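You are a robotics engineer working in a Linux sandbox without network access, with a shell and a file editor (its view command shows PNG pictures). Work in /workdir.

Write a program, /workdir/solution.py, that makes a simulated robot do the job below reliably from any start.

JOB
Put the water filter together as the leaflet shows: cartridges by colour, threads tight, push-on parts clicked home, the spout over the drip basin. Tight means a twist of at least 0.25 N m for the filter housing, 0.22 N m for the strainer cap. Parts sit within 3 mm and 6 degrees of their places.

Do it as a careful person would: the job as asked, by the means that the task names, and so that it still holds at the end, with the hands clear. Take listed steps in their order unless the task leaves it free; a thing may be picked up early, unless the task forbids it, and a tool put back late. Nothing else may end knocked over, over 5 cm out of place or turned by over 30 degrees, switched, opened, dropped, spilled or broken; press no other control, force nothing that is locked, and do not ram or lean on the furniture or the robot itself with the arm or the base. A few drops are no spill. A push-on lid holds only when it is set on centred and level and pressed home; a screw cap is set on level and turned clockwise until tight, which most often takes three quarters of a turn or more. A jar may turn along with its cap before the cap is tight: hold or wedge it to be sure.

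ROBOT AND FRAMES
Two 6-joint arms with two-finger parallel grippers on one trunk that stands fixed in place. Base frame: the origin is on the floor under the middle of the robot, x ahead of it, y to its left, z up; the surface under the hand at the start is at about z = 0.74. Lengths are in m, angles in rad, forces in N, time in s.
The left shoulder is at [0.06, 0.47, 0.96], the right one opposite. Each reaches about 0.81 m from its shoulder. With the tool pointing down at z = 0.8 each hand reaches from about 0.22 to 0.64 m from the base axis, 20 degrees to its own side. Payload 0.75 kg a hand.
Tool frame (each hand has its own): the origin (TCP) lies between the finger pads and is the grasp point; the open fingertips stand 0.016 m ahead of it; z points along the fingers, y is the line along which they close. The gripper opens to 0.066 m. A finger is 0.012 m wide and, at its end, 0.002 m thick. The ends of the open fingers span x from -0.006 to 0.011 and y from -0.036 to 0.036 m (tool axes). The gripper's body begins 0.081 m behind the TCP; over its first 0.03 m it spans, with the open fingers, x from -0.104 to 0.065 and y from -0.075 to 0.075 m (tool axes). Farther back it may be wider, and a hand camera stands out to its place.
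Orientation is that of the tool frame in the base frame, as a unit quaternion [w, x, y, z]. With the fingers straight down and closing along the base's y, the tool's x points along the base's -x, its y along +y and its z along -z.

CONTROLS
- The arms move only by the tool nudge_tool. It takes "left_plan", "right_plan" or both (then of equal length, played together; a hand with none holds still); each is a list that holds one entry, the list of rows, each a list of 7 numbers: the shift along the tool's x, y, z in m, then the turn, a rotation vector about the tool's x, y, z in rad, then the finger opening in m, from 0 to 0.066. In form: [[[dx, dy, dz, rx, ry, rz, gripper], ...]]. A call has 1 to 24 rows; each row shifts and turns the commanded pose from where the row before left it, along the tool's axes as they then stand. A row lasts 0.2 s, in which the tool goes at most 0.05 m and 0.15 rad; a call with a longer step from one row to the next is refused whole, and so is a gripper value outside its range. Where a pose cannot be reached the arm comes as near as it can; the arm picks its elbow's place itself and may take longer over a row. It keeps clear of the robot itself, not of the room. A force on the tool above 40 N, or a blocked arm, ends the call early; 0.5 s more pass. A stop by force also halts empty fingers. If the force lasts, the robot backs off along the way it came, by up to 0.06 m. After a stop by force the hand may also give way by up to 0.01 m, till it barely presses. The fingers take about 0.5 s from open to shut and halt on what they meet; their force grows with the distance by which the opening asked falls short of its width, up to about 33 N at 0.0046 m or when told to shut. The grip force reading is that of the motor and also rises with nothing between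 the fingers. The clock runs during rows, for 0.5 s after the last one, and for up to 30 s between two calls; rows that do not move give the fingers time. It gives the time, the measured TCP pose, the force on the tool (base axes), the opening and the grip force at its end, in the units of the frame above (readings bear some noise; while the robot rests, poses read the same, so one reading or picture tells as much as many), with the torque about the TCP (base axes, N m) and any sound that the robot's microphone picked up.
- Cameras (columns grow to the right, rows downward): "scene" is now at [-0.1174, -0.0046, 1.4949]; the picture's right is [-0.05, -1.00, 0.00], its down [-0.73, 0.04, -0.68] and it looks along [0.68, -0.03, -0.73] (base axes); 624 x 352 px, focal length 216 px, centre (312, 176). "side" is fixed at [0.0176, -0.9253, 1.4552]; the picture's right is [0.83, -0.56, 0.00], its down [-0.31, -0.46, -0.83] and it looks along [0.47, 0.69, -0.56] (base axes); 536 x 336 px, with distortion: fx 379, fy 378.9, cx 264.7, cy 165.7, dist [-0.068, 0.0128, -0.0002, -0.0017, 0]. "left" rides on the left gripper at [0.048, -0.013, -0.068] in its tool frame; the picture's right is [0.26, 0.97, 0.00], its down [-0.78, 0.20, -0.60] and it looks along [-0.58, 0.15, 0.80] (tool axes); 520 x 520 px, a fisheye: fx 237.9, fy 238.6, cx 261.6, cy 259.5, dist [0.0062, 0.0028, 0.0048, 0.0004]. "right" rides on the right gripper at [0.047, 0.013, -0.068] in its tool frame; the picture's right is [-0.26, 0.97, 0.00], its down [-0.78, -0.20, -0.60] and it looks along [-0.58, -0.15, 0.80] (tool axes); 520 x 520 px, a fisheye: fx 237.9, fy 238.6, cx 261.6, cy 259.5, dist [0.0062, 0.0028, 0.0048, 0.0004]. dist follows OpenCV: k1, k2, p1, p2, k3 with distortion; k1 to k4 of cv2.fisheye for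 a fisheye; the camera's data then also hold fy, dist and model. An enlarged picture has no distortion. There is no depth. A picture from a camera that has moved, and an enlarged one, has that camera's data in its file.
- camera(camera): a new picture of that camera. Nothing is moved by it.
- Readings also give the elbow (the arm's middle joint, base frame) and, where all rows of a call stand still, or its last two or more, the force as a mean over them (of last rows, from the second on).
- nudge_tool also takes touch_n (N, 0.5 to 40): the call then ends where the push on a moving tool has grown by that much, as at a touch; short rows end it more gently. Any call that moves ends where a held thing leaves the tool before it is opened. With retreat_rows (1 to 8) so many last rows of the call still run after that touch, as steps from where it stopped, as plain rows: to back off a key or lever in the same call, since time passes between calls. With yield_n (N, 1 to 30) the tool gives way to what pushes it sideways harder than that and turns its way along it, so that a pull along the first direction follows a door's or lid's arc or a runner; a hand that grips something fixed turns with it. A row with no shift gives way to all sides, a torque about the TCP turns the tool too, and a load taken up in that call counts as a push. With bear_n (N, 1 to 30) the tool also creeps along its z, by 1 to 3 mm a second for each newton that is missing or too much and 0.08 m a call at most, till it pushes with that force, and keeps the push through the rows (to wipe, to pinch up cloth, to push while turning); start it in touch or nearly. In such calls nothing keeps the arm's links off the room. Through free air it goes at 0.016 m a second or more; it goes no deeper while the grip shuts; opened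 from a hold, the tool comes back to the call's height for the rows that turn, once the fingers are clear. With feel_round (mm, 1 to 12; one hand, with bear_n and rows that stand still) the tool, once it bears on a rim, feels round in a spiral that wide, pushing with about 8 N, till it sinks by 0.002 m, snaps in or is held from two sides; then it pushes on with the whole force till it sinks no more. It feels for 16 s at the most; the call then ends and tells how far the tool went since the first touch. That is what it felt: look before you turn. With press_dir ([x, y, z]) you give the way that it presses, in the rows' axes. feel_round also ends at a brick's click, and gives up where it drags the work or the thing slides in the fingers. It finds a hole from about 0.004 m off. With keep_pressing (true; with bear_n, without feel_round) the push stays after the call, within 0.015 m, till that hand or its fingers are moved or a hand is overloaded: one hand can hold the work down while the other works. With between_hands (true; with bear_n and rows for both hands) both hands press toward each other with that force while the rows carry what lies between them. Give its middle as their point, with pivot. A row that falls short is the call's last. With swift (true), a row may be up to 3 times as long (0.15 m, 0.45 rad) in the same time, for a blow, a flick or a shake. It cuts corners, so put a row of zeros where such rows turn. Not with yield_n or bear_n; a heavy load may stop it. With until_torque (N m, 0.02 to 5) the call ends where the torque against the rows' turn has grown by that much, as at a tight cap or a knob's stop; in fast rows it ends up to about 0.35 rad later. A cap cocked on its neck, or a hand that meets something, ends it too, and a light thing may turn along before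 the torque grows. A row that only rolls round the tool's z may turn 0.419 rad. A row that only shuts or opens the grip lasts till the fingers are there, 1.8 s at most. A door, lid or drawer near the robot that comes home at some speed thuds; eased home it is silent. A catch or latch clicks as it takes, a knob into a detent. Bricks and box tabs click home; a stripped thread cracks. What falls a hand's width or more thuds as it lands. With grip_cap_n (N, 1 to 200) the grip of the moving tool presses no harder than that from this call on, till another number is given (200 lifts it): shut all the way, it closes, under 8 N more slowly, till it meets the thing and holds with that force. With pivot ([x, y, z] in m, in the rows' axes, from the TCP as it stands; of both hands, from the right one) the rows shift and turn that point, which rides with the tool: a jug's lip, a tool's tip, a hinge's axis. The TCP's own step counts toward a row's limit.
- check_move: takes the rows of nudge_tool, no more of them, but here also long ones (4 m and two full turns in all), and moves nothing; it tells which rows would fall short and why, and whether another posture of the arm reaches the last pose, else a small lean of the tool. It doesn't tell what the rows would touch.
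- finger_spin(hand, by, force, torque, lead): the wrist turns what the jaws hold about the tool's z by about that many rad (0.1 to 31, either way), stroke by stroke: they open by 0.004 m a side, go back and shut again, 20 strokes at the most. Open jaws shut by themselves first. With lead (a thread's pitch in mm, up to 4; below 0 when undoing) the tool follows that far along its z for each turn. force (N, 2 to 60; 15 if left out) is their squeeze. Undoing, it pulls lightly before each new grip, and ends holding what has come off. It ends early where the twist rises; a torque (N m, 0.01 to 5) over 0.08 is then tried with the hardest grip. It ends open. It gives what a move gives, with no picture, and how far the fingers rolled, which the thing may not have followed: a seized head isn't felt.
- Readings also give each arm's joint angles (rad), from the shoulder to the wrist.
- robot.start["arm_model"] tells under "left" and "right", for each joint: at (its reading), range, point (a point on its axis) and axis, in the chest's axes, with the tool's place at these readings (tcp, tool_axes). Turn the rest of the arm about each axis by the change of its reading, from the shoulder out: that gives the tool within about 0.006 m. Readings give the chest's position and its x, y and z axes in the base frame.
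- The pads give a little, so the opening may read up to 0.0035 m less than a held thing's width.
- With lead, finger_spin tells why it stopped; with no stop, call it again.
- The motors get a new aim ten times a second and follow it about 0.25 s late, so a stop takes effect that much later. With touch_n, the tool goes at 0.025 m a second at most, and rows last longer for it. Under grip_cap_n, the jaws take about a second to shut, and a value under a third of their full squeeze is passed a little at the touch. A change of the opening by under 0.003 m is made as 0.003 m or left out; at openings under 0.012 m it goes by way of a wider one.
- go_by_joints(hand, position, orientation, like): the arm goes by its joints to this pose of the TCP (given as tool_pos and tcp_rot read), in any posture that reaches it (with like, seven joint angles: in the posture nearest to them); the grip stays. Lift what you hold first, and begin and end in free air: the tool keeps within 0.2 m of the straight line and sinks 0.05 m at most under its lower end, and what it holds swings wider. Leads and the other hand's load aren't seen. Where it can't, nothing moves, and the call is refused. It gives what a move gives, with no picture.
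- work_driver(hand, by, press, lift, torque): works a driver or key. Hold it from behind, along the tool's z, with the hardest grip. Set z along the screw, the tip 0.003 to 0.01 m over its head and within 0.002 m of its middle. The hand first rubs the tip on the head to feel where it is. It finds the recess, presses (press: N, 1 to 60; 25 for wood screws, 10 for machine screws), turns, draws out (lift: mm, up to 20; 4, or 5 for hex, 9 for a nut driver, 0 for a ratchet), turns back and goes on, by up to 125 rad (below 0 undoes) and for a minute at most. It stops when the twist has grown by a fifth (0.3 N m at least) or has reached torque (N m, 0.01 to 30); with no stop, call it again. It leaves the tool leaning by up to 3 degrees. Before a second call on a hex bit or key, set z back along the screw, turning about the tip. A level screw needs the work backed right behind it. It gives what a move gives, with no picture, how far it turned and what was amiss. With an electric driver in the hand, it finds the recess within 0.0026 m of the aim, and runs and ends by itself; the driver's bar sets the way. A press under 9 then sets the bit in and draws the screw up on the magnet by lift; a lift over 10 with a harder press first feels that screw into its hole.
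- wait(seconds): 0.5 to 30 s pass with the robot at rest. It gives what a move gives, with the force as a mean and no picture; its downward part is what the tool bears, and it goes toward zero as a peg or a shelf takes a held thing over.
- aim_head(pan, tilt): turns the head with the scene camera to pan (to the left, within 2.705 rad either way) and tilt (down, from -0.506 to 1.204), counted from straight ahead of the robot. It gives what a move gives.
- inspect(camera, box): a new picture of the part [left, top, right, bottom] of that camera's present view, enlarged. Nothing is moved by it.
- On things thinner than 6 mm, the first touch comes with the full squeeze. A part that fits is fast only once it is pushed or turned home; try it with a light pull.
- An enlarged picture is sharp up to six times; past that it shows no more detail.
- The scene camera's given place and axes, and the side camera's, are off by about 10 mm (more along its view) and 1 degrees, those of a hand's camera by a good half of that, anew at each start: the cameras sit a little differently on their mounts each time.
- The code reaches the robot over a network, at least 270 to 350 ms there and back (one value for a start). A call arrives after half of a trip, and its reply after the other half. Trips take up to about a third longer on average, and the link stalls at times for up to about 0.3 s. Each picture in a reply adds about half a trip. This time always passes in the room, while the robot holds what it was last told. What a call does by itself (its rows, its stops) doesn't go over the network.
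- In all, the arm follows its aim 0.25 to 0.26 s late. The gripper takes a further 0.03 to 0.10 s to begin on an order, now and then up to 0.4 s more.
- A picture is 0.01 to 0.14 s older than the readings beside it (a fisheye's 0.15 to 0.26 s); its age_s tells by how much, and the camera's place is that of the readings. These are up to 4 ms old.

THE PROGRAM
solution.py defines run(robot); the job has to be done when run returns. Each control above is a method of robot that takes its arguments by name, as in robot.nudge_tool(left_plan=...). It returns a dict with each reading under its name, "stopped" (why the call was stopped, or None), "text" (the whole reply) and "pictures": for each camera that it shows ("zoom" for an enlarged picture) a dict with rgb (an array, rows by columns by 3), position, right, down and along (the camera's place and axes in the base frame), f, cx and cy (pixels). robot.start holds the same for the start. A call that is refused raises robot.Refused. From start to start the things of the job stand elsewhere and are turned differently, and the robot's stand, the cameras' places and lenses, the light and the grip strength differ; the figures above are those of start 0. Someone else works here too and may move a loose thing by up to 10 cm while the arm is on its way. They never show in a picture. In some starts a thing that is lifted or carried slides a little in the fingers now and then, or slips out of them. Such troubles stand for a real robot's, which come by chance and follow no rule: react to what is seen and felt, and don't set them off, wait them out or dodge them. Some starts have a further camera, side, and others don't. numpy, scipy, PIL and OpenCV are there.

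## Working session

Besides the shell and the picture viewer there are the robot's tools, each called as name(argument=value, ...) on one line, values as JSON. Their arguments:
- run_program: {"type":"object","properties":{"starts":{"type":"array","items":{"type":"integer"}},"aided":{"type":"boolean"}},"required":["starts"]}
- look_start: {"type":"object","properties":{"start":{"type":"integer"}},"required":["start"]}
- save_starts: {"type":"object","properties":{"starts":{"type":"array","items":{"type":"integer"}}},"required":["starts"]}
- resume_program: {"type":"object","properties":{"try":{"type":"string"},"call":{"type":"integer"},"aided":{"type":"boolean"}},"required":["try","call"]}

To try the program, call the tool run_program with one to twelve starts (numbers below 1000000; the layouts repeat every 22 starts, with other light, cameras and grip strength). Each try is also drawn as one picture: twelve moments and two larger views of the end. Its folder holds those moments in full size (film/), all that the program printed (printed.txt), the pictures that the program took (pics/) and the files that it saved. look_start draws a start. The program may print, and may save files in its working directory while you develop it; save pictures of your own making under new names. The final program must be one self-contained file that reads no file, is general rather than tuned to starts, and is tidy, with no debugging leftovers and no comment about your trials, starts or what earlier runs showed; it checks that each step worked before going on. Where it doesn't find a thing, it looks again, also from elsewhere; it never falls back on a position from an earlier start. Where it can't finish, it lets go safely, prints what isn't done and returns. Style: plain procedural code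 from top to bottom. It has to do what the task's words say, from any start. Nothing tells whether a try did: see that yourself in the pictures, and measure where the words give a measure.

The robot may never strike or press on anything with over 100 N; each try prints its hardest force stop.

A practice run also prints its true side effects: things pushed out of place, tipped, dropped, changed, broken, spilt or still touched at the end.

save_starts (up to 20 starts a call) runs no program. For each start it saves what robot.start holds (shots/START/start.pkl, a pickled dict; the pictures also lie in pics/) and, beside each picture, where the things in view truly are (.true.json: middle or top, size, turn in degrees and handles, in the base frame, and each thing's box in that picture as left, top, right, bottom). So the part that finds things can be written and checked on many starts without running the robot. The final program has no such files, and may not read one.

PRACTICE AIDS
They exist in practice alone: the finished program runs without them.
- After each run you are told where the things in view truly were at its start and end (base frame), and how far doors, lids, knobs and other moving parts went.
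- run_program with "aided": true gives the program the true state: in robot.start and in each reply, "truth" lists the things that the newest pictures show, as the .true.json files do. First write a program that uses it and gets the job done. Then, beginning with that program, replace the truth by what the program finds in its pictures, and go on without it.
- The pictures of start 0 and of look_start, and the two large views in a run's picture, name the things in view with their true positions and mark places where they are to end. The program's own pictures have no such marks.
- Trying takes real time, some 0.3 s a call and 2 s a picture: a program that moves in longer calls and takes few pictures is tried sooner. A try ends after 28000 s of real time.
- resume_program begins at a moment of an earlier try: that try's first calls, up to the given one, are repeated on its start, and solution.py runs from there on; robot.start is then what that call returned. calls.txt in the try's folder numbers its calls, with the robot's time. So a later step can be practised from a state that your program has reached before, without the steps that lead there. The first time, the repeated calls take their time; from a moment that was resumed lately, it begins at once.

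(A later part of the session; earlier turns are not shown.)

```bash
cd /workdir; ls; ls runs | tail -20; wc -l src/*.py
```

```text
exp
pics
runs
shots
solution.py
src
src_027.tgz
src_028.tgz
src_031.tgz
start0
tools
view
028_start132
028_start134
028_start146
028_start149
028_start150
028_start151
028_start152
028_start153
029_start149
030_start149
031_start154
031_start156
031_start157
031_start158
031_start161
031_start164
031_start165
031_start170
031_start171
031_start174
   104 src/a_geometry.py
   109 src/b_solids.py
   166 src/c_things.py
   144 src/d_pictures.py
   325 src/e_arm.py
   165 src/f_find.py
   288 src/g_plan.py
   237 src/h_survey.py
   242 src/i_handling.py
   119 src/ia_freeing.py
   363 src/j_mounting.py
    85 src/k_run.py
  2347 total
```

```bash
cd /workdir; cat tools/build.py; grep -n "truth" src/*.py | head; cat src/a_geometry.py src/b_solids.py src/c_things.py
```

```text
import glob,sys
s=''.join(open(f).read().rstrip()+'\n\n\n' for f in sorted(glob.glob('/workdir/src/*.py'))+sys.argv[1:]).rstrip()+'\n'
compile(s,'solution','exec'); open('/workdir/solution.py','w').write(s); print(len(s.splitlines()),'lines')
import functools
import itertools

import cv2
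import numpy as np
from scipy.ndimage import distance_transform_edt
from scipy.optimize import least_squares
from scipy.spatial.transform import Rotation

# ---------------------------------------------------------------- poses

DEG = np.pi / 180
UP = np.array([0.0, 0.0, 1.0])


def turn(vector):
    return cv2.Rodrigues(np.asarray(vector, float))[0]


def turn_vector(R):
    return Rotation.from_matrix(R).as_rotvec()


def rot(axis, angle):
    R = np.zeros(np.shape(angle) + (3, 3))
    i, j = (axis + 1) % 3, (axis + 2) % 3
    R[..., axis, axis] = 1
    R[..., i, i] = R[..., j, j] = np.cos(angle)
    R[..., j, i], R[..., i, j] = np.sin(angle), -np.sin(angle)
    return R


def rot_x(angle):
    return rot(0, angle)


def rot_y(angle):
    return rot(1, angle)


def rot_z(angle):
    return rot(2, angle)


def pose(p=(0, 0, 0), R=np.eye(3)):
    T = np.zeros(np.broadcast_shapes(np.shape(p)[:-1], R.shape[:-2]) + (4, 4))
    T[..., :3, :3], T[..., :3, 3], T[..., 3, 3] = R, p, 1
    return T


def inv(T):
    return np.linalg.inv(T)


def apply(T, points):
    """Points carried by a pose, or by each of a stack of poses."""
    return np.asarray(points, float) @ np.swapaxes(T[..., :3, :3], -1, -2) + (T[:3, 3] if T.ndim == 2 else T[:, None, :3, 3])


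def shifted(T, by):
    return pose(by) @ T


def turned_about(centre, R):
    """The motion that turns the room by R about a point."""
    return pose(centre - R @ centre, R)


def unit(v):
    return v / np.maximum(np.linalg.norm(v, axis=-1, keepdims=True), 1e-12)


def wrap(angle, period=2 * np.pi):
    return (angle + period / 2) % period - period / 2


def heading(v):
    return np.arctan2(v[..., 1], v[..., 0])


def angle_between(a, b):
    return np.arccos(np.clip(unit(a) @ unit(b), -1, 1))


def turn_onto(a, b):
    """The shortest turn that takes direction a to direction b."""
    return turn(unit(np.cross(a, b)) * angle_between(a, b))


def twist(u, centre):
    """The motion that shifts by u[:3] and turns by the rotation vector u[3:] about centre."""
    return shifted(turned_about(centre, turn(u[3:])), u[:3])


def difference(goal, T):
    """The shift and the turn that take pose T to the goal."""
    return np.append(goal[:3, 3] - T[:3, 3], turn_vector(goal[:3, :3] @ T[:3, :3].T))


def levelled(T):
    """The pose with its z axis set straight up."""
    return pose(T[:3, 3], turn_onto(T[:3, 2], UP) @ T[:3, :3])


# ---------------------------------------------------------------- solids


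def cyl(radius, z0, z1, colour, at=(0, 0), hole=0.0, frame=None, top=None):
    """A cylinder or, with another radius at its top, a cone."""
    T, top = pose([at[0], at[1], (z0 + z1) / 2]), radius if top is None else top
    return dict(round=True, T=T if frame is None else frame @ T, hole=hole, colour=colour, shaded=False,
                flare=np.full(2, (top - radius) / (z1 - z0)), half=np.array([radius + top, radius + top, z1 - z0]) / 2)


def capped(radius, z0, z1, bevel, colour, at=(0, 0), hole=0.0, frame=None):
    """A cylinder with a bevel round its top."""
    return [cyl(radius, z0, z1 - bevel, colour, at, hole, frame), cyl(radius, z1 - bevel, z1, colour, at, 0, frame, radius - bevel)]


def box(hx, hy, z0, z1, colour, at=(0, 0), hole=0.0, frame=None, flare=(0, 0)):
    """A box whose half widths, hx and hy at mid height, grow by flare for each metre along z."""
    return dict(cyl(hx, z0, z1, colour, at, hole, frame), round=False, flare=np.array(flare, float), shaded=not any(flare),
                half=np.array([hx, hy, (z1 - z0) / 2]))


def bulk(solid):
    """The radius of a ball that holds a solid."""
    return np.linalg.norm(solid["half"]) * (1 + abs(solid["flare"]).sum() * (not solid["round"]))


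def moved(T, solids):
    return [dict(s, T=T @ s["T"]) for s in solids]


def span(o, d, half, solid):
    """Where rays enter and leave an endless round or square bar along z, which may taper."""
    if solid["round"]:
        radius, growth = half[0] + solid["flare"][0] * o[2], solid["flare"][0] * d[:, 2]
        a = d[:, 0] ** 2 + d[:, 1] ** 2 - growth ** 2 + 1e-12
        b = (d[:, :2] @ o[:2] - radius * growth) / a
        disc = b * b - (o[:2] @ o[:2] - radius ** 2) / a
        root = np.sign(a) * np.sqrt(np.maximum(disc, 0))
        enter, leave = np.where((a < 0) & (growth < 0), -np.inf, -b - root), np.where((a < 0) & (growth > 0), np.inf, -b + root)
        return np.where(disc > 0, enter, np.inf), np.where(disc > 0, leave, -np.inf)
    normals = np.column_stack([[1, -1, 0, 0], [0, 0, 1, -1], -np.repeat(solid["flare"], 2)])
    outward = normals @ d.T
    t = (np.repeat(half[:2], 2) - normals @ o)[:, None] / outward
    return np.where(outward < 0, t, -np.inf).max(0), np.where(outward > 0, t, np.inf).min(0)


def cast(solids, eye, rays):
    """For each ray the distance to the first solid, its index (-1 for none) and how level its face lies."""
    depth, index, level = np.full(len(rays), np.inf), np.full(len(rays), -1), np.ones(len(rays))
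    for i, s in enumerate(solids):
        R, towards = s["T"][:3, :3], s["T"][:3, 3] - eye
        near = np.flatnonzero((rays @ towards) ** 2 >= towards @ towards - bulk(s) ** 2)
        if not len(near):
            continue
        o, d = -towards @ R, rays[near] @ R + 1e-12
        za, zb = (-s["half"][2] - o[2]) / d[:, 2], (s["half"][2] - o[2]) / d[:, 2]
        cap = np.minimum(za, zb)
        enter, leave = span(o, d, s["half"], s)
        enter, leave = np.maximum(enter, cap), np.minimum(leave, np.maximum(za, zb))
        if s["hole"]:
            h0, h1 = span(o, d, np.full(2, s["hole"]), s)
            enter = np.where((h0 < enter) & (enter < h1), h1, enter)
        hit = (enter < leave) & (enter > 0) & (enter < depth[near])
        depth[near[hit]], index[near[hit]] = enter[hit], i
        level[near[hit]] = np.where(enter[hit] == cap[hit], abs(R[2, 2]), 0.6 * np.hypot(R[2, 0], R[2, 1])) if s["shaded"] else 1
    return depth, index, level


def outline(solids, eye):
    """Points along the edges and the silhouettes of solids: place, tangent, length stood for and owner."""
    ring = (np.arange(48) + 0.5) * 2 * np.pi / 48
    radial = np.stack([np.cos(ring), np.sin(ring), 0 * ring], 1)
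    along = (np.arange(14)[:, None] + 0.5) / 7 - 1
    out = []
    for i, s in enumerate(solids):
        half, pieces = s["half"], []
        sizes = [half] + ([np.array([s["hole"], s["hole"], half[2]])] if s["hole"] else [])
        if s["round"]:
            for size in sizes:
                for z in (-half[2], half[2]):
                    pieces.append((radial * (size[0] + s["flare"][0] * z) + UP * z, np.cross(UP, radial), size[0] * 2 * np.pi / 48))
            o = apply(inv(s["T"]), eye)
            for side in () if s["flare"].any() else (-1, 1):
                a = heading(o) + side * np.arccos(min(1, half[0] / max(np.hypot(o[0], o[1]), 1e-9)))
                pieces.append((half[0] * rot_z(a)[:, 0] + along * half[2] * UP, UP, half[2] / 7))
        else:
            for size in sizes:
                for k, axis in enumerate(np.eye(3)):
                    for a, b in ((1, 1), (1, -1), (-1, 1), (-1, -1)):
                        line = np.roll([0, a, b], k) + along * axis
                        line = line * (size + line[:, 2:] * size[2] * np.append(s["flare"], 0))
                        pieces.append((line, unit(line[1] - line[0]), size[k] / 7))
        for points, tangent, length in pieces:
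            n = len(points)
            out.append((apply(s["T"], points), np.broadcast_to(tangent, (n, 3)) @ s["T"][:3, :3].T,
                        np.full(n, length), np.full(n, i)))
    return [np.concatenate(column) for column in zip(*out)]


def distance_to(solids, points):
    """How far points lie outside the nearest of the solids, whose holes count as filled."""
    nearest = np.full(points.shape[:-1], np.inf)
    for s in solids:
        p = abs((points - s["T"][:3, 3]) @ s["T"][:3, :3])
        over = np.stack([np.hypot(p[..., 0], p[..., 1]), p[..., 2]], -1) - s["half"][1:] if s["round"] else p - s["half"]
        nearest = np.minimum(nearest, np.linalg.norm(np.maximum(over, 0), axis=-1) + np.minimum(over.max(-1), 0))
    return nearest


# ---------------------------------------------------------------- the things of the job

COLOURS = dict(unknown=(np.nan,) * 3, chrome=(np.nan,) * 3, table=(76, 52, 34), wood=(128, 92, 50), white=(168, 164, 159),
               grey=(74, 74, 76), black=(27, 26, 24), orange=(162, 78, 23), blue=(31, 67, 127), red=(125, 27, 22),
               gauze=(45, 32, 24), clear=(76, 86, 90), carbon=(39, 38, 38), slotted=(82, 82, 84), finger=(26, 25, 25),
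               steel=(112, 112, 116), sunk=(60, 60, 62))
MIRRORS = ("chrome", "gauze")

TABLE_TOP = 0.74
PLATE_TOP = 0.774
TABLE = [box(0.4, 0.85, 0.70, TABLE_TOP - 0.002, "table", (0.6, 0))]
TRUNK = [box(0.1, 0.7, 0.5, 0.89, "unknown", (0.08, 0))]

# The base's own frame lies on its plate under the middle neck, x away from the robot and y to the left.
NECKS = [(0, 0.085), (0, 0), (0, -0.085)]
INLET, WELL, STEM, OUTLET, FRAME = (-0.086, 0.105), (-0.086, 0.025), (-0.086, -0.085), (0.0179, -0.18), (-0.0695, -0.18)
BASE = [box(0.0781, 0.1766, TABLE_TOP - PLATE_TOP, 0, "white", (-0.0353, -0.0463)),
        cyl(0.0046, 0, 0.0156, "grey", INLET), cyl(0.0124, 0, 0.0216, "grey", WELL, 0.0088),
        cyl(0.004, 0, 0.013, "chrome", STEM), cyl(0.004, 0.013, 0.014, "steel", STEM, top=0.003),
        cyl(0.0068, 0, 0.0188, "chrome", OUTLET), cyl(0.0068, 0.0188, 0.02, "steel", OUTLET, top=0.0056),
        box(0.0331, 0.0331, 0, 0.004, "grey", FRAME, 0.03)]
for neck, colour in zip(NECKS, ("orange", "black", "blue")):
    BASE += [cyl(0.0358, 0, 0.0002, colour, neck, 0.0305), cyl(0.0232, 0, 0.014, "grey", neck), cyl(0.0059, 0.014, 0.0338, colour, neck)]
BASE = [dict(solid, shaded=True) for solid in BASE]

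PORT = pose([0, 0, 0.009], rot_y(np.pi / 2))
SHAPES = dict(
    ring=[cyl(0.029, -0.002, 0.002, "black", hole=0.0243)],
    housing=[cyl(0.029, -0.065, -0.051, "white", hole=0.0241), cyl(0.0278, -0.051, 0.04, "clear", hole=0.0241),
             *capped(0.0285, 0.04, 0.045, 0.002, "white"), *capped(0.0188, 0.045, 0.065, 0.0013, "white")],
    gauze=[*capped(0.008, 0.006, 0.0165, 0.0008, "red"), cyl(0.0079, -0.0165, 0.006, "gauze")],
    cap=capped(0.0176, -0.0142, 0.0142, 0.0018, "grey"),
    knob=capped(0.0161, -0.0112, 0.0114, 0.003, "blue"),
    elbow=[cyl(0.011, -0.018, 0, "white", hole=0.005), *capped(0.0095, 0, 0.018, 0.002, "white"),
           cyl(0.008, 0, 0.0176, "white", frame=PORT), cyl(0.0064, 0.0176, 0.0206, "blue", frame=PORT)],
    basin=[box(0.029, 0.029, -0.01, 0.01, "grey", hole=0.0261), box(0.028, 0.028, -0.01, 0.001, "grey", hole=0.022),
           box(0.028, 0.028, -0.01, -0.007, "sunk")],
    grid=[box(0.025, 0.025, -0.0105, -0.0075, "slotted"), *capped(0.006, -0.0075, 0.0105, 0.0015, "chrome")]
    + [box(0.001, 0.009, -0.0075, -0.0074, "black", (x, 0), frame=pose(R=rot_z(k * np.pi / 2)))
       for k in range(4) for x in (0.012, 0.017, 0.022)])
BEND = np.linspace(0, np.pi / 2, 4)
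NECK_LINE = np.array([(0, 0, z) for z in (0.0316, 0.054, 0.076, 0.098)]
                     + [(0.035 - 0.035 * np.cos(a), 0, 0.121 + 0.035 * np.sin(a)) for a in BEND]
                     + [(0.0635 + 0.022 * np.sin(a), 0, 0.134 + 0.022 * np.cos(a)) for a in BEND] + [(0.0855, 0, 0.1137)])
SHAPES["spout"] = [cyl(0.0126, 0, 0.0291, "chrome", hole=0.006), cyl(0.0126, 0.0291, 0.0316, "steel", top=0.0101)]
for start, end in zip(NECK_LINE, NECK_LINE[1:]):
    SHAPES["spout"].append(cyl(0.0049, 0, np.linalg.norm(end - start), "chrome", frame=pose(start, rot_y(heading((end - start)[[2, 0]])))))
for name, ends, middle in (("sediment", "orange", "white"), ("carbon", "black", "carbon"), ("membrane", "blue", "white")):
    SHAPES[name] = [cyl(0.018, -0.044, -0.022, ends), cyl(0.0176, -0.022, 0.0286, middle), *capped(0.018, 0.0286, 0.044, 0.0018, ends)]

# The leaflet, the stands that the rings and the spout come on, and where those parts rest on their stands.
FIXTURES = ("leaflet", "board", "block")
SHAPES["leaflet"] = [box(0.003, 0.213, 0, 0.305, "white", frame=pose(R=rot_y(0.55)))]
SHAPES["board"] = [box(0.0416, 0.117, 0, 0.005, "wood")] + [box(0.035, 0.006, 0.005, 0.017, "wood", (0, y)) for y in (-0.078, 0, 0.078)]
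SHAPES["block"] = [box(0.069, 0.036, 0, 0.0146, "wood")]
RIB_ENDS = [box(0.004, 0.007, 0.005, 0.03, "wood", (x, y)) for x in (-0.032, 0.032) for y in (-0.078, 0, 0.078)]
STAND = dict(ring="board", spout="block")
ON_STAND = dict(ring=[pose([0, y, 0.019]) for y in (0.078, 0, -0.078)],
                spout=[pose(R=rot_z(yaw)) @ pose([-0.0333, 0, 0.0152], rot_y(0.046)) for yaw in (0, np.pi)])

# The leaflet's order: each part with its place on the base, the height and the turn with which it comes to rest there,
# and how far it sinks from where it first meets its seat.
ORDER = ([("ring", neck, 0.002, 0, 0.015) for neck in NECKS]
         + [(kind, neck, 0.059, 0, 0.0195) for kind, neck in zip(("sediment", "carbon", "membrane"), NECKS)]
         + [("housing", NECKS[k], 0.078, 0, 0.002) for k in (1, 0, 2)]
         + [("gauze", WELL, 0.0165, 0, 0.0217), ("cap", WELL, 0.029, 0, 0.007), ("knob", STEM, 0.012, 0, 0.013),
            ("elbow", INLET, 0.019, 90, 0.015), ("basin", FRAME, 0.01, 0, 0.004), ("grid", FRAME, 0.0215, 0, 0.009),
            ("spout", OUTLET, 0.001, 180, 0.019)])
CLICKED = ("knob", "elbow", "spout")

# The threads: their pitch, how far the part sinks till it is tight, and the twist to turn it to, well over the least that counts.
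THREADS = dict(housing=(0.0033, 0.009, 0.36), cap=(0.002, 0.006, 0.32))

# Rings and housings pass over a peg or a cartridge on their way down, so they are brought in higher than the rest.
HEADROOM = dict(ring=0.045, housing=0.102)

# ---------------------------------------------------------------- the hand

FINGER_X, FINGER_END, WIDE_OPEN = 0.0033, 0.016, 0.066
DOWNWARD = np.diag([-1.0, 1.0, -1.0])
MOVING, MOUNTING, TURNING = range(3)


def fingertips(gap):
    return [box(0.0096, 0.0002, 0, 0.028, "finger", flare=(0.318, 0),
                frame=pose([FINGER_X, side * gap / 2, FINGER_END], rot_x(np.pi + side * 0.08))) for side in (1, -1)]


def fingers(gap):
    """What the fingers hide from the hand's camera."""
    return fingertips(gap) + [box(0.022, 0.0105, 0.018, 0.09, "unknown", flare=(0.32, 0.24),
                                  frame=pose([FINGER_X, side * gap / 2, FINGER_END], rot_x(np.pi + side * 0.27)))
                              for side in (1, -1)]


def hand_balls(gap):
    """Balls (x, y, z, radius) that stand for the hand in the tool's frame: the fingers first, then the rest."""
    finger = [(0.0145, 0.004, 0.0015), (0.009, 0.005, 0.0025), (0.002, 0.006, 0.0037), (-0.007, 0.007, 0.0052),
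              (-0.018, 0.009, 0.007), (-0.031, 0.011, 0.01), (-0.046, 0.012, 0.014), (-0.064, 0.012, 0.015)]
    balls = [(FINGER_X + a * x, b * (gap / 2 + r), z, r) for z, x, r in finger for a in (-1, 1) for b in (-1, 1)]
    balls += [(x, y, -0.09, 0.016) for x in (-0.01, 0.01) for y in (-0.062, -0.03, 0, 0.03, 0.062)]
    balls += [(0.053, y, -0.081, 0.013) for y in (-0.013, 0.013)] + [(-0.08, y, -0.117, 0.026) for y in (-0.01, 0.01)]
    balls += [(-0.045, 0, -0.11, 0.025), (0, 0, -0.125, 0.04), (0, 0, -0.165, 0.036), (0, 0, -0.2, 0.04)]
    return np.array(balls)


def grip_lines(kind):
    """Where a part can be gripped: middle, closing direction, width, how far along the fingers, and what that grip is good for."""
    x, y, z = np.eye(3)
    if kind == "ring":
        return [(0 * z, y, 0.058, 0.0135, MOUNTING)] + [(side * 0.0267 * y, y, 0.004, 0.0135, MOVING) for side in (1, -1)]
    if kind == "housing":
        return ([(0.0565 * z, y, 0.038, 0.008, MOUNTING), (0.0595 * z, y, 0.038, 0.011, TURNING)]
                + [(h * z, y, 0.055, 0.003, MOVING) for h in (0.022, 0, -0.035)])
    if kind == "gauze":
        return [(0.011 * z, y, 0.016, 0.0115, MOUNTING)]
    if kind == "cap":
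        return [(0.004 * z, y, 0.035, 0.007, MOUNTING), (0.004 * z, y, 0.035, 0.007, TURNING)]
    if kind == "knob":
        return [(0.003 * z, y, 0.032, 0.009, MOUNTING)]
    if kind == "basin":
        return [(0.003 * z, y, 0.058, 0.011, MOUNTING)]
    if kind == "grid":
        return [(0.004 * z, rot_z(a * DEG) @ y, 0.012, 0.011, MOUNTING) for a in range(0, 90, 15)]
    if kind == "elbow":
        return ([(0.008 * z, y, 0.019, 0.011, MOUNTING), (0.009 * z + 0.0055 * x, x, 0.030, 0.011, MOVING),
                 (0 * z, z, 0.035, 0.011, MOVING), (0.009 * z + 0.0055 * x, x, 0.030, 0.009, TURNING)]
                + [(0.009 * z, rot_z(a * DEG) @ y, 0.019, 0.009, TURNING) for a in (-20, 0, 20)])
    if kind == "spout":
        return ([(0.054 * z, rot_z(a * DEG) @ y, 0.01, 0.005, MOUNTING) for a in range(0, 180, 10)]
                + [(0.05 * x + 0.155 * z, rot_x(a * DEG) @ y, 0.01, 0.004, TURNING) for a in range(-30, 31, 15)]
                + [(0.1 * z, x, 0.01, 0.008, MOVING), (0.05 * x + 0.156 * z, z, 0.01, 0.008, MOVING)])
    return [(0.031 * z, y, 0.036, 0.003, MOUNTING), (0.01 * z, y, 0.035, 0.003, MOUNTING), (-0.025 * z, y, 0.036, 0.006, MOVING),
            (0.036 * z, y, 0.036, 0.011, MOVING)]


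def spins(kind):
    """The turns about its own axis that leave a part looking the same."""
    return np.arange(0, 360, dict(basin=90, grid=90, elbow=360, spout=360, board=180, block=180).get(kind, 10)) * DEG


@functools.cache
def surface_points(kind):
    """Points spread over a part's surface."""
    points = outline(SHAPES[kind], np.array([1.0, 0.3, 0.2]))[0]
    return points[np.unique(np.rint(points / 0.011), axis=0, return_index=True)[1]]


def on_table(kind, R):
    """The pose of a part that rests on the table, turned by R, over the origin."""
    return pose((TABLE_TOP - apply(pose(R=R), outline(SHAPES[kind], UP)[0])[:, 2].min()) * UP, R)


@functools.cache
def ways_to_rest(kind, lying):
    """The poses in which a thing can stand or lie on the table."""
    if kind == "leaflet":
        return [on_table(kind, rot_z(yaw * DEG)) for yaw in range(-30, 31, 5) if not lying]
    if not lying:
        tilts = [] if kind == "spout" else [np.eye(3)]
    elif kind in ("elbow", "spout"):
        tilts = [rot_x(side * (96 if kind == "elbow" else 93) * DEG) for side in (1, -1)]
    else:
        tilts = [] if kind in ("ring", "basin", "grid", *FIXTURES) else [rot_y(90 * DEG)]
    yaws = np.arange(0, 360 if lying else 360 // len(spins(kind)), dict(spout=7.5, board=6, block=10).get(kind, 15)) * DEG
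    return [on_table(kind, rot_z(yaw) @ R) for R in tilts for yaw in yaws]
```

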